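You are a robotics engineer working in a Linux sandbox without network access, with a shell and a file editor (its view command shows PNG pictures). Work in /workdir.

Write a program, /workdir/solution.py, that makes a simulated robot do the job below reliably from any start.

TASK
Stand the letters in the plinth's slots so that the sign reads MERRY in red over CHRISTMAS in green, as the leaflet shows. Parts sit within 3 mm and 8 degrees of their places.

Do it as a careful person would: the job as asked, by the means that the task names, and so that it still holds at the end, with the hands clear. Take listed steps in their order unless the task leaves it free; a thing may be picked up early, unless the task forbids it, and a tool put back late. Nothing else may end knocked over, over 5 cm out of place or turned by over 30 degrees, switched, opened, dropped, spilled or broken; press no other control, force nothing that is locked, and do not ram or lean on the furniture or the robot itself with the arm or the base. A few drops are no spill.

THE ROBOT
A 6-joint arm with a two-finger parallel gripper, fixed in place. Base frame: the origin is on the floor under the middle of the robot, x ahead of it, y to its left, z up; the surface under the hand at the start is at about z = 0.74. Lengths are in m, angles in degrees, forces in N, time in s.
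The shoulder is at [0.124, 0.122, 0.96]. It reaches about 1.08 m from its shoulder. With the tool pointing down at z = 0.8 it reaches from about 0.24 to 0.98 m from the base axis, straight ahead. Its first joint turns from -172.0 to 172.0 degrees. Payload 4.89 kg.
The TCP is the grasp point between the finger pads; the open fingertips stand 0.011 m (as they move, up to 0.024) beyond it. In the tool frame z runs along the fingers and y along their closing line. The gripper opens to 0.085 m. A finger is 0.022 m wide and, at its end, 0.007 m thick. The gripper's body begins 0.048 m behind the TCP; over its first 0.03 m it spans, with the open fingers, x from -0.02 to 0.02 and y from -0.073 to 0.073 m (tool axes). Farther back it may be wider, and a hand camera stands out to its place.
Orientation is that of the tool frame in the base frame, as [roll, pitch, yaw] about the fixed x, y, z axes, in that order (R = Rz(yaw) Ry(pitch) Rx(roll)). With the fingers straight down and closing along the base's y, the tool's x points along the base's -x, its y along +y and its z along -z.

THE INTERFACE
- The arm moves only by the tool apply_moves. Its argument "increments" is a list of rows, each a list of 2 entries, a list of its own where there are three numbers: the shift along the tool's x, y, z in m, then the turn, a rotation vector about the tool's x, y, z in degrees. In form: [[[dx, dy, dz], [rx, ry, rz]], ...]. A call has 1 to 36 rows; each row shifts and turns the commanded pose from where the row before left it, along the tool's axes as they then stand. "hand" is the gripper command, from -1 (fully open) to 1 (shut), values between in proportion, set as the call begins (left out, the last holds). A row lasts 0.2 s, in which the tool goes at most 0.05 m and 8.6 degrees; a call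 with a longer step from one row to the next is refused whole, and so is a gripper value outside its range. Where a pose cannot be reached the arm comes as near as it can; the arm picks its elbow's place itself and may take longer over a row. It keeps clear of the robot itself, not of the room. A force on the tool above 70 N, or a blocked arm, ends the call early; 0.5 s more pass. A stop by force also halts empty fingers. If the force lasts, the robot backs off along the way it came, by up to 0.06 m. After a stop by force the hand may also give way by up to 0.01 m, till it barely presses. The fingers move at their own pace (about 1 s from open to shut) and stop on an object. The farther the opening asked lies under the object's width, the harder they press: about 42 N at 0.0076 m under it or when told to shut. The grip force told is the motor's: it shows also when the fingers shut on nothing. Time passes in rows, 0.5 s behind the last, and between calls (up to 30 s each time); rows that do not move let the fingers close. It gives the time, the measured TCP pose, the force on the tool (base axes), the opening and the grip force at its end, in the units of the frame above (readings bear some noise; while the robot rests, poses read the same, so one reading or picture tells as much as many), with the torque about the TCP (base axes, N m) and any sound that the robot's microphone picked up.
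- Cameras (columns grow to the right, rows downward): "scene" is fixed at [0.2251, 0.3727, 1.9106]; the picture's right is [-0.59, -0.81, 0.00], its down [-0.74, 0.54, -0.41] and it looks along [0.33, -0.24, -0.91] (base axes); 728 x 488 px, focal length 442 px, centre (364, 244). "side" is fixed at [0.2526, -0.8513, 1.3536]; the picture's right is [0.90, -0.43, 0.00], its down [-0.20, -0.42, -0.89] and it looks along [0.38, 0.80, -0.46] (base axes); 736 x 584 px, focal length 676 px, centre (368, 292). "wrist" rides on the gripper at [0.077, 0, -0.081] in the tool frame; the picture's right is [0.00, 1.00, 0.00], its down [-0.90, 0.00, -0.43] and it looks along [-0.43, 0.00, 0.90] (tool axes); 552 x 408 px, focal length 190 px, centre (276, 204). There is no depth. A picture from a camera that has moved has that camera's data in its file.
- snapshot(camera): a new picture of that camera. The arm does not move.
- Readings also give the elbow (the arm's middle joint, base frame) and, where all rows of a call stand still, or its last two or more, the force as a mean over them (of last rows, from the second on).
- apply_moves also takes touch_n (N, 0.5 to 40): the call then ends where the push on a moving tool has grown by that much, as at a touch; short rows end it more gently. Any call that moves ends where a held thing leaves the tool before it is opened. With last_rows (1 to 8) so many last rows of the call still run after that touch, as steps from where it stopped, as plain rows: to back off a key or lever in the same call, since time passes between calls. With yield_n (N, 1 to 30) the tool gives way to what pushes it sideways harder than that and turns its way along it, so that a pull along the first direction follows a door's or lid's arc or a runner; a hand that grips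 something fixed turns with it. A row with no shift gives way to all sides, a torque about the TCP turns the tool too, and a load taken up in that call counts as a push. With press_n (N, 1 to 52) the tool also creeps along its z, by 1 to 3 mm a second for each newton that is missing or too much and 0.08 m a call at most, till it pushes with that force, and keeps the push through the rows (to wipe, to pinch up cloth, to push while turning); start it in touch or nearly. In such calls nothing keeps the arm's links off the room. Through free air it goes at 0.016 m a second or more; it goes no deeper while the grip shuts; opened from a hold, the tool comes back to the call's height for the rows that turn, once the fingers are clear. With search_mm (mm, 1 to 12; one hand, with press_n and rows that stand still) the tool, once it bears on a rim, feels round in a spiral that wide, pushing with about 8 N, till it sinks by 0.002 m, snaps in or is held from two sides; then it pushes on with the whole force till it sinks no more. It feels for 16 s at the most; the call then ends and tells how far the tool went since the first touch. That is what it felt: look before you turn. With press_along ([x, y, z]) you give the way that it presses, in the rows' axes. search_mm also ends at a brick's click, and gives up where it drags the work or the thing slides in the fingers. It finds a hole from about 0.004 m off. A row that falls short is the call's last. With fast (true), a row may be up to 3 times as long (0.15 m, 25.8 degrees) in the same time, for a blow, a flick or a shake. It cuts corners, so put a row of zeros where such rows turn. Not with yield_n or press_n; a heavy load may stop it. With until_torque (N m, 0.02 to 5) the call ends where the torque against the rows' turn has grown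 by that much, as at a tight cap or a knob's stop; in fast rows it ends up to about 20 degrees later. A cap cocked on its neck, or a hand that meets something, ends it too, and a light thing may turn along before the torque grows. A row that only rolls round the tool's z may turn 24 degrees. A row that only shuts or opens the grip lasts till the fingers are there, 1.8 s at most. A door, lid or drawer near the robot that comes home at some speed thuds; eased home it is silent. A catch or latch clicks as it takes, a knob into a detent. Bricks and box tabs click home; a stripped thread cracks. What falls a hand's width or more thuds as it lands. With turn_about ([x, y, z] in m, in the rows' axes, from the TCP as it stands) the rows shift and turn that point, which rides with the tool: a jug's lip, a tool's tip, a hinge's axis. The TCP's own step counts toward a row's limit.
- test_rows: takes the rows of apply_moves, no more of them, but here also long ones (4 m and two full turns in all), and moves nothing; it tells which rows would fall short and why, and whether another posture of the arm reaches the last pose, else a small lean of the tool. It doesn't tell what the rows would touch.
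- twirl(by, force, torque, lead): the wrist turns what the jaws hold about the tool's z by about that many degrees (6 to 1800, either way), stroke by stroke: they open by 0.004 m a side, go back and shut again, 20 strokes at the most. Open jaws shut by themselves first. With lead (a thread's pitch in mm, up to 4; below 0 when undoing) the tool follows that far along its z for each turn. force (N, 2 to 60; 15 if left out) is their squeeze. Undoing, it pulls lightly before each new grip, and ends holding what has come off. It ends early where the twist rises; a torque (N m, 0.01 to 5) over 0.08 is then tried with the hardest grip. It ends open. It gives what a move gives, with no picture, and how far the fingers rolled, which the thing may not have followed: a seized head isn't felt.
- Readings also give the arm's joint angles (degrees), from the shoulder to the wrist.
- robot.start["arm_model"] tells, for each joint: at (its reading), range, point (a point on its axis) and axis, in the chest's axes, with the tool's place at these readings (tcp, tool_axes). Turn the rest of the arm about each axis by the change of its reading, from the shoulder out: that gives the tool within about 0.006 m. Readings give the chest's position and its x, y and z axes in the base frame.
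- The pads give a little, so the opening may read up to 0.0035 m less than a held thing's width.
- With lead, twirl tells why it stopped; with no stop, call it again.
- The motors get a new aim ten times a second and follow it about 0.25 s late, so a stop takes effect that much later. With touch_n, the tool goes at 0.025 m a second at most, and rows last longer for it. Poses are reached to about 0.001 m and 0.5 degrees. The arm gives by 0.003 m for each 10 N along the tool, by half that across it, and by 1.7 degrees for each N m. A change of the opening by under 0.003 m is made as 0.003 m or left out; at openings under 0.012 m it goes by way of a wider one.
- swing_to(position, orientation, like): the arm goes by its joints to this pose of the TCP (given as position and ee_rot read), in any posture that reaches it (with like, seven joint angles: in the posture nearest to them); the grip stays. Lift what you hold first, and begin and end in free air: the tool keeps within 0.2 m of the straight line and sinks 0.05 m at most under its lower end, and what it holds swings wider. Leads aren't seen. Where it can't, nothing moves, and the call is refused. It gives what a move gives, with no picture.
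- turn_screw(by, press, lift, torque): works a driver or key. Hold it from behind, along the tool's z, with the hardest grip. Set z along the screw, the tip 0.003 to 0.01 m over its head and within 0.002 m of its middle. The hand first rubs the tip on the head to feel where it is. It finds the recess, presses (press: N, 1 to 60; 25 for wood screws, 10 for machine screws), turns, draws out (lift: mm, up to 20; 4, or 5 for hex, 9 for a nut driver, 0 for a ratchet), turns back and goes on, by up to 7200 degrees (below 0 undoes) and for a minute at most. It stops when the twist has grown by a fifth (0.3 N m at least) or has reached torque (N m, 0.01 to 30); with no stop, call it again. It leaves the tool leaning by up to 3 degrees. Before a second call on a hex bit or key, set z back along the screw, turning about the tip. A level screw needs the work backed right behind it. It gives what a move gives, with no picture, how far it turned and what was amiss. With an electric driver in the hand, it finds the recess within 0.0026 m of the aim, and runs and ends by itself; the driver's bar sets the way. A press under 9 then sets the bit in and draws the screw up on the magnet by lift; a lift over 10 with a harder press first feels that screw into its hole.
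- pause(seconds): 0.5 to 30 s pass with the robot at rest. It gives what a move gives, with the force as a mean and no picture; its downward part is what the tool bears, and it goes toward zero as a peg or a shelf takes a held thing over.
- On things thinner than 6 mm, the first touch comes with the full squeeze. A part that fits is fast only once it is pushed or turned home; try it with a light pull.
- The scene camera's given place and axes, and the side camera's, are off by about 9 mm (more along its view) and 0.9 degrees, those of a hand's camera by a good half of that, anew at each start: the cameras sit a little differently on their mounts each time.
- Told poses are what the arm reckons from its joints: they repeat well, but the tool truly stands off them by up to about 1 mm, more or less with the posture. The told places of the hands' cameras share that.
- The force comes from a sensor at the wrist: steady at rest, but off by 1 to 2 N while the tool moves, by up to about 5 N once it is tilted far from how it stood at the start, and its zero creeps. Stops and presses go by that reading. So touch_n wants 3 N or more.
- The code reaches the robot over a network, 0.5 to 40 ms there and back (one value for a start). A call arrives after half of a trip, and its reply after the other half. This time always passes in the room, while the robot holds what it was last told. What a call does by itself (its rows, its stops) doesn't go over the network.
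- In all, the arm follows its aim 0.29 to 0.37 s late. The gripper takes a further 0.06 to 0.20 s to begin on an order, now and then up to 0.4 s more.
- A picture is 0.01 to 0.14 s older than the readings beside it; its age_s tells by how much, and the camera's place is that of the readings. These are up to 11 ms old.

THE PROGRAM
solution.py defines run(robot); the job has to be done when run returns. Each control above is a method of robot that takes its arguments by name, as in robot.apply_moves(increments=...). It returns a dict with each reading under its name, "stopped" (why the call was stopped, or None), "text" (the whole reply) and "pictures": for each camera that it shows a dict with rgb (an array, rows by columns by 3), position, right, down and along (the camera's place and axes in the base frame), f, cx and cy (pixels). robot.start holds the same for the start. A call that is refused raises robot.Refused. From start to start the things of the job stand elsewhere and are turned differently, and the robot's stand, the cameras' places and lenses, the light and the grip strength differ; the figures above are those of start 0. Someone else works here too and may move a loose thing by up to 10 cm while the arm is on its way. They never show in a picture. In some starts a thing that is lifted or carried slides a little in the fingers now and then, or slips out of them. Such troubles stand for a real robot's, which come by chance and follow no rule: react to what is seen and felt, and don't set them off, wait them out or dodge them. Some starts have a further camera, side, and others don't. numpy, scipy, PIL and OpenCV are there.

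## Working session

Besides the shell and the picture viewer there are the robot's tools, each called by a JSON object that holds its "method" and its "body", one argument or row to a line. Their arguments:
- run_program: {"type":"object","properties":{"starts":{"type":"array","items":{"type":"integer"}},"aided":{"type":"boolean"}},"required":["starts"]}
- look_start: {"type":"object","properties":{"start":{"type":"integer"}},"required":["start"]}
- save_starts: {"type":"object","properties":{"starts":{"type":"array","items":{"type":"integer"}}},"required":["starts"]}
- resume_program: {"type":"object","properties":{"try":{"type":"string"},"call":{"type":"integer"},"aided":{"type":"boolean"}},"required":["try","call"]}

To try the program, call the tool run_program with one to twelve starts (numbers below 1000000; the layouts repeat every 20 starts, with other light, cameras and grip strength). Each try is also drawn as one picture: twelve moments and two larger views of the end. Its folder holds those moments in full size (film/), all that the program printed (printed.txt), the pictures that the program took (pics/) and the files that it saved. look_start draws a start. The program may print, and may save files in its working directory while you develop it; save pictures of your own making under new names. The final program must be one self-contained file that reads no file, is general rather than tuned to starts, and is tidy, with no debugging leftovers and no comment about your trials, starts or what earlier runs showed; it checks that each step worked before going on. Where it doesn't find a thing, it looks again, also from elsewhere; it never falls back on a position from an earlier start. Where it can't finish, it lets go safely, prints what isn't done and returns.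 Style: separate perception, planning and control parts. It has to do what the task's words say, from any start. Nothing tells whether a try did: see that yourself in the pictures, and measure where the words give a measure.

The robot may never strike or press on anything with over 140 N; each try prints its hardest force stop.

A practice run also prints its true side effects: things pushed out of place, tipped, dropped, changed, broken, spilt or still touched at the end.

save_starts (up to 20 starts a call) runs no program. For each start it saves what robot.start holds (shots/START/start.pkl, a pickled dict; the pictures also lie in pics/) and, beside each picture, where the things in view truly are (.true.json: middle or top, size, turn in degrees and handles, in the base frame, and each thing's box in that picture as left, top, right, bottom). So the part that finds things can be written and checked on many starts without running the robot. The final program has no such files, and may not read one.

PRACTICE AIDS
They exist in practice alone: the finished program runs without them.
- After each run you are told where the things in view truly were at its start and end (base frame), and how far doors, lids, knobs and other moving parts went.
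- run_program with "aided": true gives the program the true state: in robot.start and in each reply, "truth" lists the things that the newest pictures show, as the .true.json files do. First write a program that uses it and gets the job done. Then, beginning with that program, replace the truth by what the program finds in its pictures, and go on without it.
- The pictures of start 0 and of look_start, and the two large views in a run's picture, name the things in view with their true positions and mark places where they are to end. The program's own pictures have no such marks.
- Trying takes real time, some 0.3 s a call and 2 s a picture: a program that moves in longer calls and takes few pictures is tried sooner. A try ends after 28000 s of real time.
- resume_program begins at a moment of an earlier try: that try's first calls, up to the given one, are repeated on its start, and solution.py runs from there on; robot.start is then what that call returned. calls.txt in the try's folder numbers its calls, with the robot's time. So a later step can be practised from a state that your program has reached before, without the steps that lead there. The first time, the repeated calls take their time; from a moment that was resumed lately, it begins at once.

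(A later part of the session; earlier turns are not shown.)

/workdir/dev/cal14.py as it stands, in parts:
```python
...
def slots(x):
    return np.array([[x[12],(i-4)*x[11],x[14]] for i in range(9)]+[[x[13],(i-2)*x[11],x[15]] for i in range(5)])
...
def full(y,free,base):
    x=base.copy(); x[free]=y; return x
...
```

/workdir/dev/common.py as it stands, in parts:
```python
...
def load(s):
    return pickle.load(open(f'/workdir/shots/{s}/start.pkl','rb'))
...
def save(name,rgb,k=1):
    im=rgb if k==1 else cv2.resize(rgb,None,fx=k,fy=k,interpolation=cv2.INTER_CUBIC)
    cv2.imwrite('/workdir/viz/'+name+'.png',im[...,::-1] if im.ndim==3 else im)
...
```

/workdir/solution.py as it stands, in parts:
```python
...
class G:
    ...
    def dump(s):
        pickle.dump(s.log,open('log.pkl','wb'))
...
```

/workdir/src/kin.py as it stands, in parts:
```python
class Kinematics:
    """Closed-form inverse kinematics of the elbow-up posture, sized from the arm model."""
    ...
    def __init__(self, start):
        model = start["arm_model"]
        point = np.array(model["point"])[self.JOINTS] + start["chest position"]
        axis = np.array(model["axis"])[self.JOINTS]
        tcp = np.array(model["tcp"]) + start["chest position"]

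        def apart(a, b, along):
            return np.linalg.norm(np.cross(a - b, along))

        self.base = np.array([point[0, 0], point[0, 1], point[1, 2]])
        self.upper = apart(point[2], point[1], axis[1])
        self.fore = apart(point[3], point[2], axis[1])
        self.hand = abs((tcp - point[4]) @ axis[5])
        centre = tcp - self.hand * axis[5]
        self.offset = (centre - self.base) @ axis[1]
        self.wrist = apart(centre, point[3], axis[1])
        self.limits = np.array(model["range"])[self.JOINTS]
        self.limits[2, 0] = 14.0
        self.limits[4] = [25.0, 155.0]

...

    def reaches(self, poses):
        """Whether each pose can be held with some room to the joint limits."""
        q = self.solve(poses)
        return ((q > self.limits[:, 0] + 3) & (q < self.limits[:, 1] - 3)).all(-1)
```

```bash
cd /workdir; cat > src/a_head.py <<'E'
"""Stands the letters of a MERRY CHRISTMAS sign in the slots of its plinth.

The hand camera surveys the table and is calibrated on the plinth's slots. Each letter is found by
fitting its shape to the pictures, taken by its faces and pushed home, in the leaflet's order.
A letter that lies down or is awkward to reach is first stood up on a free spot.
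"""

import itertools
from dataclasses import dataclass
from functools import cached_property, lru_cache

import cv2
import numpy as np
from scipy import ndimage
from scipy.optimize import least_squares, linear_sum_assignment
from scipy.spatial import ConvexHull
from scipy.spatial.transform import Rotation

# ======================================================================================
# Geometry
# ======================================================================================

MM = 0.001
UP = np.array([0.0, 0.0, 1.0])
TOOL_DOWN = np.diag([-1.0, 1.0, -1.0])


def dot(a, b):
    return (a * b).sum(-1)


def unit(v):
    return v / np.maximum(np.linalg.norm(v, axis=-1, keepdims=True), 1e-12)


def turn(axis, degrees):
    return Rotation.from_euler(axis, degrees, degrees=True).as_matrix()


def make_pose(position=(0, 0, 0), rotation=np.eye(3)):
    position, rotation = np.asarray(position, float), np.asarray(rotation, float)
    pose = np.zeros(np.broadcast_shapes(position.shape[:-1], rotation.shape[:-2]) + (4, 4))
    pose[..., :3, :3], pose[..., :3, 3], pose[..., 3, 3] = rotation, position, 1.0
    return pose


def twist_pose(twist):
    """The pose given by a shift and a rotation vector in radians."""
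    return make_pose(twist[:3], Rotation.from_rotvec(twist[3:]).as_matrix())


def inverse(pose):
    return np.linalg.inv(pose)


def shifted(pose, shift):
    """The pose moved along the base axes."""
    return make_pose(shift) @ pose


def to_world(pose, points):
    return points @ np.swapaxes(pose[..., :3, :3], -1, -2) + (pose[:3, 3] if pose.ndim == 2 else pose[..., None, :3, 3])


def to_local(pose, points):
    return (points - pose[:3, 3]) @ pose[:3, :3]


def angle_between(a, b):
    """The angle in degrees between the orientations of poses."""
    trace = (a[..., :3, :3] * b[..., :3, :3]).sum((-1, -2))
    return np.degrees(np.arccos(np.clip((trace - 1) / 2, -1, 1)))


def distance_between(a, b):
    return np.linalg.norm(a[..., :3, 3] - b[..., :3, 3], axis=-1)


def heading(pose):
    return np.degrees(np.arctan2(pose[1, 0], pose[0, 0]))


def grid(*axes):
    """All combinations of the values along the axes, one a row."""
    return np.stack(np.meshgrid(*axes, indexing="ij"), -1).reshape(-1, len(axes)).astype(float)


def steps(low, high, step):
    """Evenly spaced values from low to high, at most a step apart."""
    return np.linspace(low, high, int(np.ceil((high - low) / step - 1e-9)) + 1)


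@dataclass
class Box:
    pose: np.ndarray
    half: np.ndarray

    @staticmethod
    def between(frame, low, high):
        low, high = np.array(low, float), np.array(high, float)
        return Box(frame @ make_pose((low + high) / 2), (high - low) / 2)

    @property
    def corners(self):
        return to_world(self.pose, grid(*[(-h, h) for h in self.half]))

    def distance(self, points):
        out = np.abs(to_local(self.pose, points)) - self.half
        return np.linalg.norm(np.maximum(out, 0), axis=-1) + np.minimum(out.max(-1), 0)

    def hides(self, eye, points):
        """Whether the box lies between the eye and each point."""
        origin = to_local(self.pose, eye)
        ray = to_local(self.pose, points) - origin + 1e-12
        a, b = (-self.half - origin) / ray, (self.half - origin) / ray
        near, far = np.minimum(a, b).max(-1), np.maximum(a, b).min(-1)
        return (near < far) & (far > 0) & (near < 1)


E
cat > src/b_parts.py <<'E'
# ======================================================================================
# The shapes of the parts and of the hand
# ======================================================================================

# A letter's frame: x along the reading direction, y from its front to its back, z up from the tenon's end.
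LETTER_HEIGHT = 73 * MM
THICKNESS = 12 * MM
TENON = 14 * MM
BAR_TOP = 19 * MM
BAR_HALF = 20 * MM
TENON_HALF = 11 * MM
STROKE = 8 * MM
LETTER_MIDDLE = np.array([0.0, 0.0, 40 * MM])

# The sign's rows, each with its place in the plinth's frame: x to the back, z up from the table.
ROWS = (("red", "MERRY", 40 * MM, 82 * MM), ("green", "CHRISTMAS", -36 * MM, 26 * MM))
SPARES = (("red", "O"), ("green", "N"))
SLOT_PITCH = 46 * MM
SLOT_HALF = np.array([6.3 * MM, 11.2 * MM])
PLINTH_BLOCKS = (((-0.062, -0.215, 0.0), (0.062, 0.215, 0.026)), ((0.018, -0.123, 0.0), (0.062, 0.123, 0.082)))
HOLDER_HEIGHT = 20 * MM

# The leaflet's frame lies in the middle of its lower edge, with x to the back.
LEAFLET_HALF = 0.21
LEAFLET_HEIGHT = 0.265
LEAFLET_RUN = 0.15
LEAFLET_DEPTH = 0.193
TABLE_GUESS = 0.74


@dataclass(frozen=True)
class Slot:
    colour: str
    char: str
    middle: tuple

    def seat(self, plinth):
        """The pose of a letter that is home in this slot."""
        return plinth @ make_pose(np.array(self.middle) - TENON * UP, turn("z", -90))


SLOTS = [Slot(colour, char, (x, (len(word) // 2 - i) * SLOT_PITCH, z))
         for colour, word, x, z in ROWS for i, char in enumerate(word)]


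def plinth_boxes(plinth):
    return [Box.between(plinth, low, high) for low, high in PLINTH_BLOCKS]


def leaflet_boxes(leaflet):
    lean = np.degrees(np.arctan2(LEAFLET_RUN, LEAFLET_HEIGHT))
    board = leaflet @ make_pose(rotation=turn("y", lean))
    return [Box.between(board, (0, -LEAFLET_HALF, 0), (0.004, LEAFLET_HALF, np.hypot(LEAFLET_RUN, LEAFLET_HEIGHT))),
            Box.between(leaflet, (0, -LEAFLET_HALF, 0), (LEAFLET_DEPTH, LEAFLET_HALF, 0.003))]


def arc(x, z, rx, rz, first, last):
    angles = np.radians(np.linspace(first, last, int(abs(last - first) / 10) + 2))
    return list(zip(x + rx * np.cos(angles), z + rz * np.sin(angles)))


# The centre lines of the strokes, in mm.
STROKES = {
    "A": [[(-16.1, 17.4), (0.3, 72.5)], [(16.1, 17.4), (-0.3, 72.5)], [(-10, 35), (10, 35)]],
    "C": [arc(1.3, 46, 14.5, 23, 36, 324)],
    "E": [[(-10.8, 19), (-10.8, 73)], [(-11, 69), (16, 69)], [(-11, 46), (10.5, 46)], [(-11, 23), (16, 23)]],
    "H": [[(-12.3, 19), (-12.3, 73)], [(12.3, 19), (12.3, 73)], [(-12, 46), (12, 46)]],
    "I": [[(0, 19), (0, 73)]],
    "M": [[(-15, 19), (-15, 73)], [(15, 19), (15, 73)], [(-15, 71.5), (2, 31)], [(15, 71.5), (-2, 31)]],
    "N": [[(-12.3, 19), (-12.3, 73)], [(12.3, 19), (12.3, 73)], [(-12, 71), (12, 21)]],
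    "O": [arc(0, 46, 14, 23, 0, 370)],
    "R": [[(-11.5, 19), (-11.5, 73)], [(-11.5, 69)] + arc(0, 57, 12, 12, 90, -90) + [(-11.5, 45)],
          [(1.5, 44.5), (13.7, 19)]],
    "S": [arc(0.3, 57.5, 12.2, 11.5, 15, 270) + arc(0, 34.5, 12.2, 11.5, 90, -160)[1:]],
    "T": [[(0, 19), (0, 70)], [(-17.5, 69), (17.5, 69)]],
    "Y": [[(0, 19), (0, 46)], [(0, 44.5), (-15.5, 72.5)], [(0, 44.5), (15.5, 72.5)]],
}
MIRROR_SAME = "AHIMOTY"


class Shape:
    """The outline of a letter, as distance fields and as points on its edges."""

    CELL = 0.25 * MM
    ORIGIN = np.array([-32 * MM, -12 * MM])
    SIZE = (388, 257)

    def __init__(self, char):
        self.paint = self._draw(STROKES[char])
        self.wood = np.zeros(self.SIZE, np.uint8)
        for half, low, high in ((TENON_HALF, 0, TENON), (BAR_HALF, TENON, BAR_TOP)):
            (x0, z0), (x1, z1) = np.round(self._cells(np.array([[-half, low], [half, high]]))).astype(int)
            self.wood[z0:z1 + 1, x0:x1 + 1] = 1
        self.paint_field = self._field(self.paint)
        self.solid_field = self._field(self.paint | self.wood)
        found, _ = cv2.findContours(self.paint, cv2.RETR_LIST, cv2.CHAIN_APPROX_NONE)
        self.outlines = [cv2.approxPolyDP(c, 0.9, True)[:, 0] * self.CELL + self.ORIGIN for c in found if len(c) > 40]

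    def _cells(self, points):
        return (points - self.ORIGIN) / self.CELL

    def _draw(self, strokes):
        mask = np.zeros(self.SIZE, np.uint8)
        for stroke in strokes:
            line = np.array(stroke, float) * MM
            side = unit(np.gradient(line, axis=0) if len(line) == 2 else self._tangents(line))[:, ::-1] * [1, -1]
            left, right = line + side * (STROKE - self.CELL) / 2, line - side * (STROKE - self.CELL) / 2
            for i in range(len(line) - 1):
                quad = self._cells(np.array([left[i], left[i + 1], right[i + 1], right[i]]))
                cv2.fillPoly(mask, [np.round(quad * 16).astype(np.int32)], 1, shift=4)
        height = np.arange(self.SIZE[0]) * self.CELL + self.ORIGIN[1]
        mask[(height < BAR_TOP - 1e-6) | (height > LETTER_HEIGHT + 1e-6)] = 0
        return mask

    @staticmethod
    def _tangents(line):
        along = unit(np.diff(line, axis=0))
        return np.vstack([along[:1], along]) + np.vstack([along, along[-1:]])

    def _field(self, mask):
        return ((ndimage.distance_transform_edt(mask == 0) - ndimage.distance_transform_edt(mask)) * self.CELL)

    def flat_distance(self, points, field):
        """The distance of points (x, z) in the letter's plane from the outline; below zero inside."""
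        cells = self._cells(points)
        inside = np.clip(np.round(cells), 0, [self.SIZE[1] - 1, self.SIZE[0] - 1]).astype(int)
        return field[inside[..., 1], inside[..., 0]] + np.abs(cells - inside).max(-1) * self.CELL

    def distance(self, points):
        flat = self.flat_distance(points[..., ::2], self.solid_field)
        off = np.abs(points[..., 1]) - THICKNESS / 2
        return np.hypot(np.maximum(flat, 0), np.maximum(off, 0)) + np.minimum(np.maximum(flat, off), 0)

    def points(self, field, step, depth, layers=(0.0,)):
        """Points on a grid that lie at least that deep inside the outline."""
        flat = grid(steps(-20 * MM, 20 * MM, step), steps(0, LETTER_HEIGHT, step))
        flat = flat[self.flat_distance(flat, field) <= -depth]
        return np.vstack([np.insert(flat, 1, y, axis=1) for y in layers])

    @cached_property
    def skin(self):
        """Points that cover the whole letter, for tests of contact."""
        base = [(s * x, z) for s in (-1, 1) for x, z in
                ((TENON_HALF, 0), (4 * MM, 0), (TENON_HALF, 7 * MM), (BAR_HALF, TENON), (BAR_HALF, BAR_TOP))]
        flat = np.vstack([self.border(7 * MM)[0], *self.outlines, base])
        flat = flat[np.unique(np.round(flat / (4 * MM)), axis=0, return_index=True)[1]]
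        flat = np.vstack([flat, base])
        return np.vstack([np.insert(flat, 1, y, axis=1) for y in (-THICKNESS / 2, THICKNESS / 2)])

    def border(self, step):
        """Points (x, z) along the painted outline, with the outline's direction at each."""
        points, along = [], []
        for outline in self.outlines:
            closed = np.vstack([outline, outline[:1]])
            run = np.r_[0, np.cumsum(np.linalg.norm(np.diff(closed, axis=0), axis=1))]
            at = np.arange(step / 2, run[-1], step)
            points.append(np.stack([np.interp(at, run, closed[:, k]) for k in (0, 1)], 1))
            along.append(unit(np.diff(closed, axis=0))[np.searchsorted(run, at) - 1])
        return np.vstack(points), np.vstack(along)

    @cached_property
    def edges(self):
        """Points and directions along every edge of the painted part that can show as its contour."""
        flat, along = self.border(2.5 * MM)
        points = [np.insert(flat, 1, y, axis=1) for y in (-THICKNESS / 2, THICKNESS / 2)]
        directions = [np.insert(along, 1, 0.0, axis=1)] * 2
        corners = np.vstack(self.outlines)
        for y in (-3.5 * MM, 0.0, 3.5 * MM):
            points.append(np.insert(corners, 1, y, axis=1))
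            directions.append(np.tile([0.0, 1.0, 0.0], (len(corners), 1)))
        return np.vstack(points), np.vstack(directions)

    @cached_property
    def side_rests(self):
        """The poses, as turns in the letter's plane, in which it can lie on its edge."""
        flat = self.skin[:, ::2]
        hull = ConvexHull(flat)
        return [np.degrees(np.arctan2(normal[0], -normal[1])) for normal, (a, b) in zip(hull.equations, hull.simplices)
                if np.linalg.norm(flat[a] - flat[b]) > 24 * MM]


@lru_cache(None)
def shape_of(char):
    return Shape(char)


class Hand:
    """The gripper at one opening, as balls in the tool frame."""

    PAD_HALF = 11 * MM
    PAD_LENGTH = 37.5 * MM
    MAX_OPENING = 85 * MM

    def __init__(self, opening):
        h = opening / MM / 2
        swing = np.arcsin((h - 5.6) / 57.5)
        knuckle = -78.1 + 57.5 * np.cos(swing)
        tip = knuckle + 44.9
        crank = np.radians(33.5) - swing
        crank = (30.6 + 31.7 * np.cos(crank), -84 + 31.7 * np.sin(crank))
        outer = (h + 25, tip - 48.4)
        # Bars from one point (y, z) to another, with their radius and half their extent along x, in mm.
        bars = [((h + 3.5, tip - 3.5), (h + 3.5, tip - 35), 3.5, 11), ((h + 1, tip - 1), (h + 6, tip - 1), 1, 11),
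                ((h + 10, tip - 9.5), (h + 10, tip - 38), 3.5, 8), ((h + 7.6, knuckle), outer, 6.5, 14),
                ((13.2, -78), (h + 7.6, knuckle), 6.5, 19.5), (outer, crank, 6.5, 16.5), ((30.6, -84), crank, 8, 8),
                ((0, -62), (27, -80), 14, 15)]
        balls = [(0, 0, z, 40) for z in (-125, -160, -200)] + [(81, 0, -98, 22), (55, 0, -115, 14), (-41, 0, -100, 25)]
        self.prisms = []
        for (a, b, radius, half), side in itertools.product(bars, (-1, 1)):
            pitch = max(1.7 * radius, 5.0)
            line = np.linspace(a, b, int(np.ceil(np.linalg.norm(np.subtract(a, b)) / pitch)) + 1)
            across = steps(radius - half, half - radius, pitch if radius > 1 else 2 * half)
            balls += [(x, side * y, z, radius) for y, z in line for x in across]
            ring = radius * np.exp(2j * np.pi * np.arange(8) / 8) * 1.2
            self.prisms.append(np.array([(x, side * (y + r.real), z + r.imag)
                                         for y, z in (a, b) for r in ring for x in (-half, half)]) * MM)
        self.prisms.append(grid((-20, 20), (-25, 25), (-48, -85)) * MM)
        balls = np.array(balls, float) * MM
        self.centres, self.radii = balls[:, :3], balls[:, 3]
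        self.tip = tip * MM


@lru_cache(None)
def _hand_at(millimetres):
    return Hand(millimetres * MM)


def hand_at(opening):
    return _hand_at(int(round(np.clip(opening, 0, Hand.MAX_OPENING) / MM)))


E
cat > src/c_view.py <<'E'
# ======================================================================================
# Perception: pictures, the camera's calibration, the plinth and the leaflet
# ======================================================================================


def sample(image, pixels, outside=0.0):
    """The image's values at subpixel places of any shape (..., 2)."""
    flat = pixels.reshape(-1, 2).astype(np.float32)
    padded = np.zeros((len(flat) // 1024 + 1, 1024, 2), np.float32)
    padded.reshape(-1, 2)[:len(flat)] = flat
    values = cv2.remap(image, padded, None, cv2.INTER_LINEAR, borderMode=cv2.BORDER_CONSTANT, borderValue=outside)
    return values.reshape((-1,) + image.shape[2:])[:len(flat)].reshape(pixels.shape[:-1] + image.shape[2:])


def ramp(values, low, high):
    return np.clip((values - low) / (high - low), 0, 1)


def told_pose(picture):
    axes = np.stack([picture["right"], picture["down"], picture["along"]], 1)
    return make_pose(picture["position"], Rotation.from_matrix(axes).as_matrix())


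class Lens:
    """What all pictures of the hand camera share: its optics, its mount and its colour cast."""

    def __init__(self, picture, tool):
        self.f = picture["f"]
        self.centre = np.array([picture["cx"], picture["cy"]]) - 0.5
        self.size = picture["rgb"].shape[:2]
        self.told_mount = inverse(tool) @ told_pose(picture)
        self.error = np.zeros(6)
        self.calibrated = False
        self.table_tint = self._common_tint([picture["rgb"]])
        self._masks = {}

    @staticmethod
    def _common_tint(pictures):
        """The most common greyish tint in the upper half of the pictures, which is the table's."""
        rgb = np.vstack([cv2.blur(p[:len(p) // 2], (5, 5))[::4, ::4].reshape(-1, 3) for p in pictures]).astype(float)
        rgb = rgb[(rgb.min(1) > 50) & (rgb.max(1) < 235)]
        tint = np.log(rgb[:, ::2] / rgb[:, 1:2])
        counts, red, blue = np.histogram2d(*tint.T, bins=100, range=[(-0.35, 0.35)] * 2)
        i, j = np.unravel_index(ndimage.gaussian_filter(counts, 1.5).argmax(), counts.shape)
        near = np.abs(tint - [red[i], blue[j]]).max(1) < 0.03
        return np.insert(np.exp(np.median(tint[near], axis=0)), 1, 1.0).astype(np.float32)

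    def adopt(self, error, views):
        self.error, self.calibrated, self._masks = error, True, {}
        self.table_tint = self._common_tint([view.rgb for view in views])
        for view in views:
            view.forget()

    @property
    def mount(self):
        return self.told_mount @ twist_pose(self.error)

    def pixels(self, points):
        """Where points given in the camera's frame show."""
        return points[..., :2] * (self.f / np.maximum(points[..., 2:], 1e-3)) + self.centre

    def past_hand(self, opening):
        """1 where the picture shows something other than the gripper, else 0."""
        hand = hand_at(opening)
        if hand not in self._masks:
            mask = np.ones(self.size, np.uint8)
            for prism in hand.prisms:
                outline = cv2.convexHull(np.round(self.pixels(to_local(self.mount, prism))).astype(np.int32))
                cv2.fillConvexPoly(mask, outline, 0)
            self._masks[hand] = cv2.erode(mask, np.ones((3, 3), np.uint8), iterations=1 if self.calibrated else 16)
        return self._masks[hand]


class View:
    """One picture of the hand camera."""

    def __init__(self, lens, picture, opening):
        self.lens, self.rgb, self.opening = lens, picture["rgb"], opening
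        self.told = told_pose(picture)
        self.tool = self.told @ inverse(lens.told_mount)

    def forget(self):
        for name in ("pose", "clear", "exposure", "paint", "wood"):
            self.__dict__.pop(name, None)

    @cached_property
    def pose(self):
        return self.told @ twist_pose(self.lens.error)

    @property
    def eye(self):
        return self.pose[:3, 3]

    def project(self, points):
        return self.lens.pixels(to_local(self.pose, points))

    @cached_property
    def clear(self):
        return self.lens.past_hand(self.opening)

    def shows(self, points, blockers=()):
        seen = sample(self.clear, self.project(points)) > 0
        for box in blockers:
            seen &= ~box.hides(self.eye, points)
        return seen

    def _balanced(self):
        return self.rgb.astype(np.float32) / self.lens.table_tint

    @cached_property
    def exposure(self):
        """The grey level of the table."""
        rgb = self._balanced()[::3, ::3][self.clear[::3, ::3] > 0]
        grey = np.ptp(rgb, axis=1) < 0.07 * rgb[:, 1]
        return float(np.median(rgb[grey, 1] if grey.sum() > 200 else rgb[:, 1])) + 1.0

    @property
    def brightness(self):
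        return self._balanced().mean(-1) / np.float32(self.exposure)

    @cached_property
    def wood(self):
        """How far each pixel has the warm tint of wood, from 0 to 255."""
        r, g, b = cv2.split(self._balanced())
        warm = (r - b) / (r + 15)
        return (255 * ramp(warm, 0.07, 0.2) * ramp((g - b) / (r - b + 2), 0.12, 0.28)).astype(np.uint8)

    @cached_property
    def paint(self):
        """For each colour of paint, how far each pixel has it, from 0 to 255."""
        r, g, b = cv2.split(self._balanced())
        red = ramp((r - g - 1.5 * np.maximum(g - b, 0)) / (r + 12), 0.14, 0.42)
        green = ramp((g - np.maximum(r, b)) / (g + 12), 0.04, 0.24)
        return {"red": (255 * red).astype(np.uint8), "green": (255 * green).astype(np.uint8)}


def search_on_table(views, images, points, weights, low, high, headings, table):
    """The pose on the table at which a pattern of weighted points gathers most from the images."""
    cell = 3 * MM
    rim = int(np.hypot(points[:, 0], points[:, 1]).max() / cell) + 2
    nx, ny = ((np.array(high) - low) / cell).astype(int)
    xs, ys = low[0] + np.arange(-rim, nx + rim) * cell, low[1] + np.arange(-rim, ny + rim) * cell
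    layers = {}
    for height in np.unique(points[:, 2]):
        plane = grid(xs, ys, [table + height])
        total, count = 0.0, 0.3
        for view, image in zip(views, images):
            seen = view.shows(plane)
            total, count = total + seen * sample(image, view.project(plane)), count + seen
        layers[height] = (total / count).reshape(len(xs), len(ys)).astype(np.float32)
    best = (-np.inf, None)
    for yaw in headings:
        score = np.zeros((nx, ny), np.float32)
        offsets = np.round(points @ turn("z", yaw).T / cell).astype(int) + rim
        for (i, j, _), height, weight in zip(offsets, points[:, 2], weights):
            score += np.float32(weight) * layers[height][i:i + nx, j:j + ny]
        i, j = np.unravel_index(score.argmax(), score.shape)
        if score[i, j] > best[0]:
            best = (float(score[i, j]), make_pose((xs[i + rim], ys[j + rim], table), turn("z", yaw)))
    return best


def find_plinth(views, empty, table, low=(0.42, -0.35), high=(0.92, 0.55)):
    """A rough pose of the plinth from its pale outline and its dark empty slots, or None."""
    pattern = []
    for slot in empty:
        x, y, z = slot.middle
        share = 1.0 / max(len(empty), 5)
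        pattern += [(x, y + d, z, -share / 2) for d in (-0.004, 0.004)]
        pattern += [(x + dx, y + dy, z, share / 4) for dx, dy in ((0.015, 0), (-0.015, 0), (0, 0.023), (0, -0.023))]
    (x0, y0, _), (x1, y1, top) = PLINTH_BLOCKS[0]
    rim = [(x0, y, 1, 0) for y in steps(y0 + 0.02, y1 - 0.02, 0.04)]
    rim += [(x, y, 0, -np.sign(y)) for x in steps(x0 + 0.01, x1 - 0.01, 0.02) for y in (y0, y1)]
    pattern += [(x + s * dx * 0.007, y + s * dy * 0.007, top, s / len(rim)) for x, y, dx, dy in rim for s in (-1, 1)]
    pattern = np.array(pattern)
    images = [np.clip(view.brightness - 1, -0.5, 0.5) + view.wood * np.float32(0.3 / 255) for view in views]
    score, pose = search_on_table(views, images, pattern[:, :3], pattern[:, 3], low, high, steps(-40, 40, 1.5), table)
    return pose if score > 0.25 else None


def find_leaflet(views, plinth):
    """The pose of the leaflet from the edges of its white board, or None."""
    pattern = []
    for y in steps(-0.19, 0.19, 0.025):
        pattern += [(0.006, y, 0.006, 1.0), (-0.008, y, 0.0, -1.0)]
    for z, side in itertools.product(steps(0.02, 0.14, 0.02), (-1, 1)):
        x = z * LEAFLET_RUN / LEAFLET_HEIGHT
        pattern += [(x, side * (LEAFLET_HALF - 0.006), z, 1.0), (x, side * (LEAFLET_HALF + 0.008), z, -1.0)]
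    pattern = np.array(pattern)
    images = [np.clip(view.brightness, 0.8, 1.4) - view.wood * np.float32(0.3 / 255) for view in views]
    x, y, table = plinth[:3, 3]
    score, pose = search_on_table(views, images, pattern[:, :3], pattern[:, 3] * 2 / len(pattern),
                                  (x + 0.075, y - 0.2), (x + 0.3, y + 0.2), steps(-24, 24, 2), table)
    return pose if score > 0.08 else None


def slot_marks(view):
    """The middles of dark, slot-sized patches on bright wood."""
    red = view.rgb[..., 0].astype(np.float32)
    around = cv2.morphologyEx(red, cv2.MORPH_CLOSE, np.ones((23, 23)))
    dark = (red < 0.68 * around) & (around > 0.9 * view.exposure) & (view.clear > 0)
    _, _, stats, middles = cv2.connectedComponentsWithStats(dark.astype(np.uint8))
    area = stats[:, 4]
    return middles[(area > 15) & (area < 900) & (area > 0.4 * stats[:, 2] * stats[:, 3])]


def plinth_edges(slots, outline):
    """Points on the rims of slots and on the plinth's upper edges, each with the way into the wood."""
    edges = []
    for slot, side in itertools.product(slots, (-1, 1)):
        x, y, z = slot.middle
        edges += [(x + side * SLOT_HALF[0], y + t * SLOT_HALF[1], z, side, 0, 0) for t in (-0.6, -0.2, 0.2, 0.6)]
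        edges += [(x + t * SLOT_HALF[0], y + side * SLOT_HALF[1], z, 0, side, 0) for t in (-0.4, 0, 0.4)]
    if outline:
        (x0, y0, _), (x1, y1, z) = PLINTH_BLOCKS[0]
        edges += [(x0, y, z, 1, 0, 0) for y in steps(y0 + 0.01, y1 - 0.01, 0.01)]
        edges += [(x, y, z, 0, -np.sign(y), 0) for x in steps(x0 + 0.005, x1 - 0.005, 0.01) for y in (y0, y1)]
    edges = np.array(edges)
    return edges[:, :3], edges[:, 3:]


def measure_edges(view, points, inward, reach, blockers):
    """Finds, near where the points show, the step up to bright wood: which are found, where, and the normals."""
    at = view.project(points)
    along = unit(view.project(points + np.cross(UP, inward) * MM) - at)
    normal = along[:, ::-1] * [1, -1]
    normal *= np.sign(dot(view.project(points + inward * MM) - at, normal))[:, None]
    offsets = np.arange(-reach - 2, reach + 2.01, 0.25)
    lines = at[:, None] + offsets[:, None] * normal[:, None]
    profile = sample(view.rgb[..., 0].astype(np.float32), lines)
    rise = np.maximum(profile[:, 4:] - profile[:, :-4], 0)
    peak = (rise * np.exp(-(offsets[2:-2] / (2 * reach)) ** 2))[:, 6:-6].argmax(1) + 6
    window = np.take_along_axis(rise, peak[:, None] + np.arange(-5, 6), 1)
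    place = offsets[2:-2][peak] + (window ** 2 @ np.arange(-5, 6)) / ((window ** 2).sum(1) + 1e-6) * 0.25
    found = (window.max(1) > 0.1 * view.exposure) & (np.abs(place) < reach - 0.2)
    found &= view.shows(points + 2 * MM * UP, blockers) & (sample(view.clear, lines[:, [0, -1]]).min(1) > 0)
    for paint in view.paint.values():
        found &= sample(paint, lines[:, ::2]).max(1) < 128
    return found, at + place[:, None] * normal, normal


def moved_on_table(pose, change):
    """The pose after a shift along its axes and, last in the list, a turn about its z in radians."""
    shift = np.zeros(3)
    shift[:len(change) - 1] = change[:-1]
    return pose @ make_pose(shift, turn("z", np.degrees(change[-1])))


def calibrate(lens, views, plinth):
    """Fits the camera's mount and the plinth's pose to the slots in all views; the pose, or None."""
    middles = np.array([slot.middle for slot in SLOTS])
    marks = [slot_marks(view) for view in views]

    def shown(view, state, points):
        world = to_world(moved_on_table(plinth, state[6:]), points)
        return lens.pixels(to_local(view.told @ twist_pose(state[:6]), world))

    def solve(misfit, state, scale):
        prior = np.r_[[1 / 0.01] * 3, [1 / 0.02] * 3, 0, 0, 1 / 0.01, 0] * 0.2
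        return least_squares(lambda s: np.r_[misfit(s), s * prior], state, loss="cauchy", f_scale=scale, x_scale=0.01)

    state = np.r_[lens.error, np.zeros(4)]
    for radius in (16, 8, 3):
        pairs = []
        for view, found in zip(views, marks):
            if len(found):
                apart = np.linalg.norm(shown(view, state, middles)[:, None] - found, axis=2)
                near = (apart.min(1) < radius) & (apart.argmin(0)[apart.argmin(1)] == np.arange(len(middles)))
                if near.sum() >= 3:
                    pairs.append((view, middles[near], found[apart.argmin(1)[near]]))
        if len(pairs) < 5:
            return None
        state = solve(lambda s: np.concatenate([(shown(v, s, p) - q).ravel() for v, p, q in pairs]), state, radius / 6).x

    points, inward = plinth_edges(SLOTS, outline=False)
    for _ in range(2):
        lens.adopt(state[:6], views)
        pose = moved_on_table(plinth, state[6:])
        seen = [(view, *measure_edges(view, to_world(pose, points), inward @ pose[:3, :3].T, 2.0, plinth_boxes(pose)))
                for view, _, _ in pairs]
        fit = solve(lambda s: np.concatenate([dot(shown(v, s, points[ok]) - at[ok], n[ok]) for v, ok, at, n in seen]),
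                    state, 0.4)
        state = fit.x
    lens.adopt(state[:6], views)
    return moved_on_table(plinth, state[6:]) if len(fit.fun) > 300 and np.median(np.abs(fit.fun)) < 0.5 else None


E
cat > src/e_plan.py <<'E'
# ======================================================================================
# Planning: reach, clearance, routes and viewpoints
# ======================================================================================


E
cat src/kin.py >> src/e_plan.py; rm src/kin.py; python3 - <<'E'
p='/workdir/src/e_plan.py'
s=open(p).read()
s=s.replace("self.limits[2, 0] = 14.0","self.limits[2, 0] = 10.0")
s+='''
    def wrist_balls(self, poses):
        """The middles of balls of radius WRIST_RADIUS that cover the wrist and the forearm's end."""
        q = np.radians(np.nan_to_num(self.solve(poses)))[..., None, :]
        out = np.cos(q[..., 0]) * [1, 0, 0] + np.sin(q[..., 0]) * [0, 1, 0]
        side = np.cross(UP, out)
        bend, pitch = q[..., 1] + q[..., 2], q[..., 1] + q[..., 2] - q[..., 3]
        link = np.cos(pitch) * out - np.sin(pitch) * UP
        forearm = np.sin(bend) * out + np.cos(bend) * UP
        z = poses[..., :3, 2]
        centre = poses[..., :3, 3] - self.hand * z
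        joint = centre - self.wrist * link
        end = joint - (self.offset - 0.007) * side
        return np.stack([centre, centre - 0.02 * z, (centre + joint) / 2, joint, joint - 0.02 * link,
                         (joint + end) / 2, end, end - 0.07 * forearm, end - 0.14 * forearm], -2)


WRIST_RADIUS = 0.052


class Planner:
    """Finds poses and routes that are in reach and clear of what the scene holds."""

    def __init__(self, kinematics, scene):
        self.kinematics, self.scene = kinematics, scene

    def clearance(self, poses, opening, held=None, skip=(), table=True, limit=0.03):
        """How far the hand, and a letter held at (char, pose in the tool frame), stay from things, up to the limit."""
        hand = hand_at(opening)
        centres, radii = hand.centres, hand.radii
        if held is not None:
            skin = to_world(held[1], shape_of(held[0]).skin)
            centres, radii = np.vstack([centres, skin]), np.r_[radii, np.zeros(len(skin))]
        wrist = self.kinematics.wrist_balls(poses)
        points = np.concatenate([to_world(poses, centres), wrist], -2)
        radii = np.broadcast_to(np.r_[radii, np.full(wrist.shape[-2], WRIST_RADIUS)], points.shape[:-1])
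        return self.scene.gaps(points, radii, skip, table, limit).min(-1)

    def line(self, start, goal, step=0.012, step_angle=4.0):
        """Poses along a straight line, turning the way that the wrist allows; None if out of reach."""
        def split(pose):
            z = pose[:3, 2]
            lean = unit(np.cross(-UP, z)) * np.arccos(np.clip(-z[2], -1, 1))
            return lean, heading(Rotation.from_rotvec(-lean).as_matrix() @ pose[:3, :3] @ TOOL_DOWN)

        (lean0, yaw0), (lean1, yaw1) = split(start), split(goal)
        short = (yaw1 - yaw0 + 180) % 360 - 180
        for yaw in (short, short - np.copysign(360, short)):
            turning = abs(yaw) + np.degrees(np.linalg.norm(lean1 - lean0))
            count = int(np.ceil(max(distance_between(start, goal) / step, turning / step_angle, 1)))
            t = np.linspace(0, 1, count + 1)[:, None]
            rotations = Rotation.from_rotvec(lean0 + t * (lean1 - lean0)).as_matrix() @ turn("z", yaw0 + t * yaw)
            poses = make_pose(start[:3, 3] + t * (goal[:3, 3] - start[:3, 3]), rotations @ TOOL_DOWN)
            slack = np.where(t[:, 0] < 0.5, 0.0, 1.5)
            if (self.kinematics.reaches(poses, slack).all()
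                    and np.abs(np.diff(self.kinematics.solve(poses), axis=0)).max() < 40):
                return poses
        return None

    def _raised(self, pose, height, upright):
        """A pose above this one, drawn in toward the robot as far as reach demands."""
        rotation = turn("z", heading(pose[:3, :3] @ TOOL_DOWN)) @ TOOL_DOWN if upright else pose[:3, :3]
        inward = unit((self.kinematics.base - pose[:3, 3]) * [1, 1, 0])
        place = pose[:3, 3] + max(height - pose[2, 3], 0) * UP
        options = make_pose(place + steps(0, 0.3, 0.02)[:, None] * inward, rotation)
        return options[self.kinematics.reaches(options, 6.0).argmax()]

    def _detours(self, start, goal):
        yield []
        heights = self.scene.table + np.array([0.13, 0.17, 0.21, 0.25])
        for upright, height in itertools.product((False, True), heights):
            up, over = self._raised(start, height, upright), self._raised(goal, height, upright)
            yield from ([up], [over], [up, over])
        front = self.scene.front_lane
        for upright, height in itertools.product((False, True), heights[1:]):
            up, over = self._raised(start, height, upright), self._raised(goal, height, upright)
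            up_front, over_front = (shifted(p, (min(front - p[0, 3], 0), 0, 0)) for p in (up, over))
            yield from ([up, up_front, over_front, over], [up_front, over_front])
        random = np.random.default_rng(0)
        for _ in range(150):
            ends = [self._raised(p, random.choice(heights), random.random() < 0.3) for p in (start, goal)]
            yield [shifted(p, random.normal(0, 0.05, 3) * [1, 1, 0.5]) @ make_pose(rotation=turn("z", random.normal(0, 40)))
                   for p in ends]

    def route(self, start, goal, opening, held=None, skip=(), margin=0.018):
        """Waypoints from start to goal, or None. Only near its ends may a route pass closer than the margin."""
        ends = self.clearance(np.stack([start, goal]), opening, held, skip)
        for via in self._detours(start, goal):
            stops = [start, *via, goal]
            legs = [self.line(a, b) for a, b in zip(stops, stops[1:])]
            if any(leg is None for leg in legs):
                continue
            poses = np.concatenate(legs)
            needed = np.minimum.reduce([
                gap - 1.5 * MM + 0.15 * distance_between(poses, end) for gap, end in zip(ends, (start, goal))])
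            needed = np.minimum(needed, margin)
            if all((self.clearance(poses[k::4], opening, held, skip) >= needed[k::4]).all()
                   for k in range(min(4, len(poses)))):
                return stops[1:]
        return None

    def usable(self, poses, opening, margin):
        """Those of the poses that are well in reach and clear of things."""
        poses = poses[self.kinematics.reaches(poses, 8.0)]
        free = [self.clearance(poses[i:i + 300], opening) >= margin for i in range(0, len(poses), 300)]
        return poses[np.concatenate(free)] if free else poses

    def sight(self, lens, poses, targets, opening, border):
        """For each tool pose and target: whether the camera shows it, and the vector from it to the camera."""
        cameras = poses @ lens.mount
        local = to_world(inverse(cameras), targets)
        room = cv2.distanceTransform(np.pad(lens.past_hand(opening), 1), cv2.DIST_L2, 3)[1:-1, 1:-1]
        seen = (local[..., 2] > 0.03) & (sample(room, lens.pixels(local)) * local[..., 2] / lens.f > border)
        for camera, row in zip(cameras, seen):
            for box in self.scene.blockers:
                row &= ~box.hides(camera[:3, 3], targets)
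        return seen, cameras[:, None, :3, 3] - targets

    def survey(self, lens, targets, count, start, known=()):
        """Up to count tool poses that show the targets from above and from all sides, in a short tour."""
        low, high = targets.min(0) - 0.16, targets.max(0) + 0.16
        pitch = np.clip(np.sqrt(np.prod((high - low)[:2]) / 130), 0.04, 0.1)
        places = grid(steps(max(low[0], 0.36), high[0], pitch), steps(low[1], high[1], pitch), [self.scene.table + 0.21])
        rotations = np.array([turn("z", yaw) @ TOOL_DOWN @ turn("y", tilt)
                              for yaw in range(-135, 181, 45) for tilt in (-25, 0, 20)])
        poses = self.usable(make_pose(places[:, None], rotations).reshape(-1, 4, 4), 0.0, 0.025)
        poses = np.concatenate([np.reshape(known, (-1, 4, 4)), poses])
        seen, rays = self.sight(lens, poses, targets, 0.0, 0.02)
        distance = np.linalg.norm(rays, axis=-1)
        steep = rays[..., 2] / distance
        sector = np.where(steep > 0.93, 6, (np.arctan2(rays[..., 1], rays[..., 0]) / np.pi * 3 % 6).astype(int) % 6)
        worth = seen * (steep > 0.45) * np.minimum(1, 0.27 / distance) ** 2
        covered, index, chosen = np.zeros((len(targets), 7)), np.arange(len(targets)), []
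        for k in range(min(len(known) + count, len(poses))):
            need = 1 / (0.5 + covered.sum(1))
            best = k if k < len(known) else (np.maximum(worth - covered[index, sector], 0) @ need).argmax()
            covered[index, sector[best]] = np.maximum(covered[index, sector[best]], worth[best])
            if best >= len(known) and best not in chosen:
                chosen.append(best)
        return self.tour(poses[chosen], start)

    def effort(self, start, poses):
        """Roughly the rows that it takes to get to each pose."""
        roll = np.abs(self.kinematics.solve(poses)[..., 5] - self.kinematics.solve(start)[..., 5])
        return np.maximum(distance_between(poses, start) / 0.045, np.nan_to_num(roll, nan=180.0) / 8)

    def tour(self, poses, start):
        left, order = list(poses), [start]
        while left:
            order.append(left.pop(self.effort(order[-1], np.array(left)).argmin()))
        return order[1:]


'''
s=s.replace('''    def reaches(self, poses):
        """Whether each pose can be held with some room to the joint limits."""
        q = self.solve(poses)
        return ((q > self.limits[:, 0] + 3) & (q < self.limits[:, 1] - 3)).all(-1)''','''    def reaches(self, poses, slack=3.0):
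        """Whether each pose can be held with that many degrees of room to the joint limits."""
        q = self.solve(poses)
        return np.minimum(q - self.limits[:, 0], self.limits[:, 1] - q).min(-1) > slack''')
open(p,'w').write(s)
E
cat > src/d2_scene.py <<'E'
class Scene:
    """What is known of the table and of the things on it."""

    def __init__(self):
        self.table = TABLE_GUESS
        self.plinth = None
        self.leaflet = None
        self.letters = []
        self.clutter = None

    @property
    def front_lane(self):
        """An x at which the hand can cross the table well in front of the leaflet."""
        return 0.55 if self.plinth is None else self.plinth[0, 3] - 0.1

    @property
    def blockers(self):
        """The boxes of the plinth and the leaflet."""
        boxes = [] if self.plinth is None else plinth_boxes(self.plinth)
        return boxes + ([] if self.leaflet is None else leaflet_boxes(self.leaflet))

    @cached_property
    def wall(self):
        """The x of the wall, which begins right behind the leaflet's foot."""
        return leaflet_boxes(self.leaflet)[1].corners[:, 0].max() + 0.01

    @property
    def fixtures(self):
        """The wall, the mantel shelf on it and the stand behind the leaflet's board."""
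        if self.leaflet is None:
            return []
        return [Box.between(np.eye(4), (self.wall, -2, 0), (3, 2, 3)),
                Box.between(np.eye(4), (self.wall - 0.32, -2, self.table + 0.6), (3, 2, 3)),
                Box.between(self.leaflet, (0.09, -LEAFLET_HALF, 0), (LEAFLET_DEPTH, LEAFLET_HALF, 0.15))]

    def gaps(self, points, radii, skip, table, limit):
        """The gap between each ball and the nearest thing, up to the limit."""
        shape, points, radii = radii.shape, points.reshape(-1, 3), radii.reshape(-1)
        gaps = np.full(len(points), limit)
        if table:
            gaps = np.minimum(gaps, points[:, 2] - radii - self.table)
        reach = radii + limit
        low, high = (points - reach[:, None]).T.copy(), (points + reach[:, None]).T.copy()
        things = self.blockers + self.fixtures + [letter for letter in self.letters if letter not in skip]
        for thing in things + ([] if self.clutter is None else [self.clutter]):
            a, b = thing.corners.min(0), thing.corners.max(0)
            near = np.flatnonzero((low[2] < b[2]) & (high[0] > a[0]) & (low[0] < b[0])
                                  & (high[1] > a[1]) & (low[1] < b[1]) & (high[2] > a[2]))
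            if len(near):
                gaps[near] = np.minimum(gaps[near], thing.distance(points[near]) - radii[near])
        return gaps.reshape(shape)


E
cat > src/g_arm.py <<'E'
# ======================================================================================
# Control
# ======================================================================================


class Arm:
    """Moves the tool through poses of the base frame and takes pictures."""

    STILL = [[0.0, 0.0, 0.0], [0.0, 0.0, 0.0]]
    MAX_ROWS = 36

    def __init__(self, robot, planner):
        self.robot, self.planner = robot, planner
        self.reply = robot.start
        self.aim = self.pose
        self.lens = Lens(robot.start["pictures"]["wrist"], self.pose)

    @property
    def pose(self):
        return make_pose(self.reply["position"], turn("xyz", self.reply["ee_rot"]))

    @property
    def opening(self):
        return self.reply["gripper_width"]

    def _call(self, rows, **options):
        """Runs the rows; False if they were stopped. The aim is then drawn toward the measured pose."""
        self.reply = self.robot.apply_moves(increments=rows, **options)
        off = Rotation.from_matrix(self.aim[:3, :3].T @ self.pose[:3, :3]).as_rotvec()
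        share = 1.0 if np.linalg.norm(off) > np.radians(1.5) else 0.25
        self.aim = make_pose(self.pose[:3, 3], self.aim[:3, :3] @ Rotation.from_rotvec(share * off).as_matrix())
        return not self.reply["stopped"]

    def follow(self, stops, step=0.045, rest=1, **options):
        """Goes along straight lines through the stops; False if it was stopped or a line is out of reach."""
        poses = [self.aim]
        for stop in stops:
            leg = self.planner.line(poses[-1], stop, step, 8.0)
            if leg is None:
                return False
            poses += list(leg[1:])
        poses += poses[-1:] * rest
        for first in range(1, len(poses), self.MAX_ROWS):
            part = poses[first - 1:first + self.MAX_ROWS]
            changes = [inverse(a) @ b for a, b in zip(part, part[1:])]
            self.aim = part[-1]
            if not self._call([[c[:3, 3].tolist(), Rotation.from_matrix(c[:3, :3]).as_rotvec(degrees=True).tolist()]
                               for c in changes], **options):
                return False
        return True

    def settle(self, goal, tolerance=0.4 * MM):
        """Corrects the small error that is left after a move."""
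        for _ in range(4):
            if distance_between(self.pose, goal) < tolerance or not self.follow([goal]):
                break

    def set_opening(self, opening):
        """Drives the fingers to the opening and waits for them."""
        command = float(np.clip(1 - 2 * opening / Hand.MAX_OPENING, -1, 1))
        self._call([self.STILL] * 2, hand=command)
        for _ in range(3):
            before = self.opening
            if abs(before - opening) < 1.5 * MM:
                break
            self._call([self.STILL])
            if abs(self.opening - before) < 0.3 * MM:
                break

    def look(self):
        return View(self.lens, self.robot.snapshot(camera="wrist")["pictures"]["wrist"], self.opening)


E
cat > dev/gather_main.py <<'E'
def run(robot):
    import pickle, time
    scene=Scene(); planner=Planner(Kinematics(robot.start),scene); arm=Arm(robot,planner)
    arm.set_opening(0); t0=time.time()
    arm.follow([make_pose((0.6,0.1,1.04),TOOL_DOWN@turn('y',-12))])
    views=[arm.look()]
    scene.plinth=find_plinth(views,SLOTS,scene.table); scene.leaflet=find_leaflet(views,scene.plinth)
    x,y,z=scene.plinth[:3,3]
    print('plinth',scene.plinth[:3,3].round(3),heading(scene.plinth),'leaflet',scene.leaflet[:3,3].round(3),heading(scene.leaflet),time.time()-t0)
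    targets=grid(steps(x-0.37,x+0.32,0.05),steps(y-0.52,y+0.6,0.05),[z+0.035])
    poses=planner.survey(arm.lens,targets,30,arm.pose,[views[0].tool]); t1=time.time()
    for p in poses:
        r=planner.route(arm.aim,p,0)
        if r is None: print('no route'); continue
        if not arm.follow(r) or distance_between(arm.pose,p)>0.005: print('stopped',arm.reply['text'][:200],p[:3,3],arm.pose[:3,3])
        views.append(arm.look())
    t2=time.time()
    pickle.dump(dict(views=[(v.rgb,v.told,v.opening) for v in views],plinth=scene.plinth),open('log.pkl','wb'))
    pl=calibrate(arm.lens,views,scene.plinth); lf=find_leaflet(views,pl)
    print(pl[:3,3].round(4),round(heading(pl),2),arm.lens.error.round(4),lf[:3,3].round(3),heading(lf),np.round([t1-t0,t2-t1,time.time()-t2]))
E
cat src/a_head.py src/b_parts.py src/c_view.py src/d2_scene.py src/e_plan.py src/g_arm.py dev/gather_main.py > solution.py
cd dev; cat > t1.py <<'E'
from common import *
import sys,time; sys.path.insert(0,'..')
from solution import *
for s in range(0,20,3):
    st=load(s); tool=make_pose(st['position'],turn('xyz',st['ee_rot'])); lens=Lens(st['pictures']['wrist'],tool)
    v=View(lens,st['pictures']['wrist'],0.085); t=time.time()
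    p=find_plinth([v],SLOTS,0.74); print(s,lens.table_tint,None if p is None else (p[:3,3],heading(p)),time.time()-t)
L=pickle.load(open('../runs/003_start0/log.pkl','rb')); st=load(0); lens=Lens(st['pictures']['wrist'],make_pose(st['position'],turn('xyz',st['ee_rot'])))
V=[View(lens,l['pic'],l['r']['gripper_width']) for l in L[:20]]
p=find_plinth(V[:1],SLOTS,0.74); print(p[:3,3]); t=time.time(); p=calibrate(lens,V,p); print(p[:3,3],lens.error,time.time()-t); lf=find_leaflet(V,p); print(lf[:3,3],heading(lf))
sc=Scene(); sc.plinth=p; sc.leaflet=lf; P=Planner(Kinematics(st),sc); x,y,z=p[:3,3]; t=time.time()
poses=P.survey(lens,grid(steps(x-0.37,x+0.32,0.05),steps(y-0.52,y+0.6,0.05),[z+0.035]),30,V[0].tool,[V[0].tool]); print(time.time()-t)
print([len(P.route(a,b,0) or []) for a,b in zip(poses,poses[1:])],time.time()-t)
ims=[]
for v in (V[0],V[19]):
    im=np.clip(255*(v.rgb/255.)**0.6,0,255).astype(np.uint8); im[cv2.morphologyEx(v.clear,cv2.MORPH_GRADIENT,np.ones((2,2)))>0]=(0,255,255); ims.append(im)
ims.append(np.dstack([V[0].paint['red'],V[0].paint['green'],V[0].wood]))
g=np.hstack([(shape_of(c).paint*255+shape_of(c).wood*120*(1-shape_of(c).paint))[::-2,::2] for c in STROKES]).astype(np.uint8)
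g=np.pad(g,((0,0),(0,1656-g.shape[1])))
save('a',np.vstack([np.hstack(ims),np.dstack([g]*3)]))
print({c:(len(shape_of(c).edges[0]),len(shape_of(c).skin),np.round(shape_of(c).side_rests)) for c in STROKES},len(hand_at(0).radii))
E
python3 t1.py
```

```text
0 [1.0357 1.     0.869 ] (array([0.63 , 0.058, 0.74 ]), np.float64(0.0)) 0.16289663314819336
3 [1.1152 1.     0.8836] (array([0.741, 0.163, 0.74 ]), np.float64(0.0)) 0.16452455520629883
6 [1.1125 1.     0.8696] (array([0.642, 0.109, 0.74 ]), np.float64(0.0)) 0.171722412109375
9 [1.0301 1.     0.9286] (array([0.63 , 0.073, 0.74 ]), np.float64(0.0)) 0.16604399681091309
12 [1.0596 1.     0.8876] (array([0.687, 0.013, 0.74 ]), np.float64(0.0)) 0.1706218719482422
15 [1.0469 1.     0.8852] (array([0.627, 0.091, 0.74 ]), np.float64(0.0)) 0.16259169578552246
18 [1.0645 1.     0.9074] (array([0.732, 0.199, 0.74 ]), np.float64(0.0)) 0.16052031517028809
[0.627 0.058 0.74 ]
[0.6337 0.06   0.7401] [ 0.0059  0.0036 -0.0086 -0.0031 -0.0088 -0.0118] 0.6715817451477051
[0.7807 0.043  0.7401] 2.0
0.6609468460083008
[1, 1, 1, 1, 1, 1, 1, 1, 1, 1, 1, 1, 1, 1, 1, 1, 1, 1, 1, 1, 1, 1, 1, 1, 1, 1, 1, 1, 1] 0.789759635925293
{'A': (242, 108, array([-107.,  107.])), 'C': (293, 138, array([ 95., -96.])), 'E': (248, 126, array([ 94., -96.])), 'H': (260, 132, array([180.,  94., -94.])), 'I': (110, 78, array([-107.,  107.])), 'M': (337, 140, array([ 91., 180., -91.])), 'N': (266, 128, array([ 94., -94.])), 'O': (353, 148, array([-94.,  94.])), 'R': (315, 140, array([-95.,  96.])), 'S': (369, 138, array([ 96., -96.])), 'T': (172, 94, array([180., -93.,  93.])), 'Y': (179, 98, array([ 91., 179., -91.]))} 236/workdir/dev/../solution.py:476: RuntimeWarning: divide by zero encountered in divide
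  return (255 * ramp(warm, 0.07, 0.2) * ramp((g - b) / (r - b + 2), 0.12, 0.28)).astype(np.uint8)
/workdir/dev/../solution.py:476: RuntimeWarning: invalid value encountered in divide
  return (255 * ramp(warm, 0.07, 0.2) * ramp((g - b) / (r - b + 2), 0.12, 0.28)).astype(np.uint8)
/workdir/dev/../solution.py:476: RuntimeWarning: invalid value encountered in cast
  return (255 * ramp(warm, 0.07, 0.2) * ramp((g - b) / (r - b + 2), 0.12, 0.28)).astype(np.uint8)
```

View /workdir/viz/a.png

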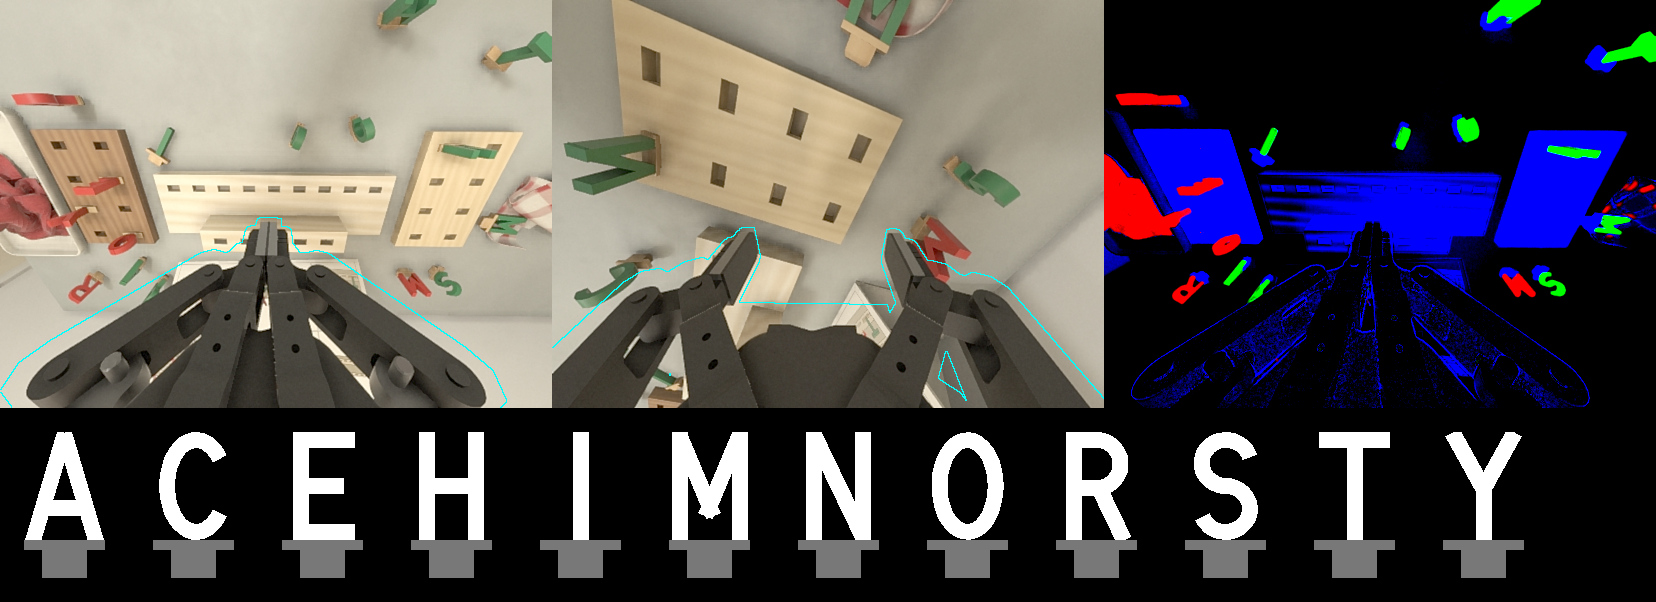

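```bash
cd /workdir; sed -i 's|ramp((g - b) / (r - b + 2), 0.12, 0.28)|ramp((g - b) / (np.abs(r - b) + 2), 0.12, 0.28)|' src/c_view.py; cat src/a_head.py src/b_parts.py src/c_view.py src/d2_scene.py src/e_plan.py src/g_arm.py dev/gather_main.py > solution.py
```

```text
(no output)
```

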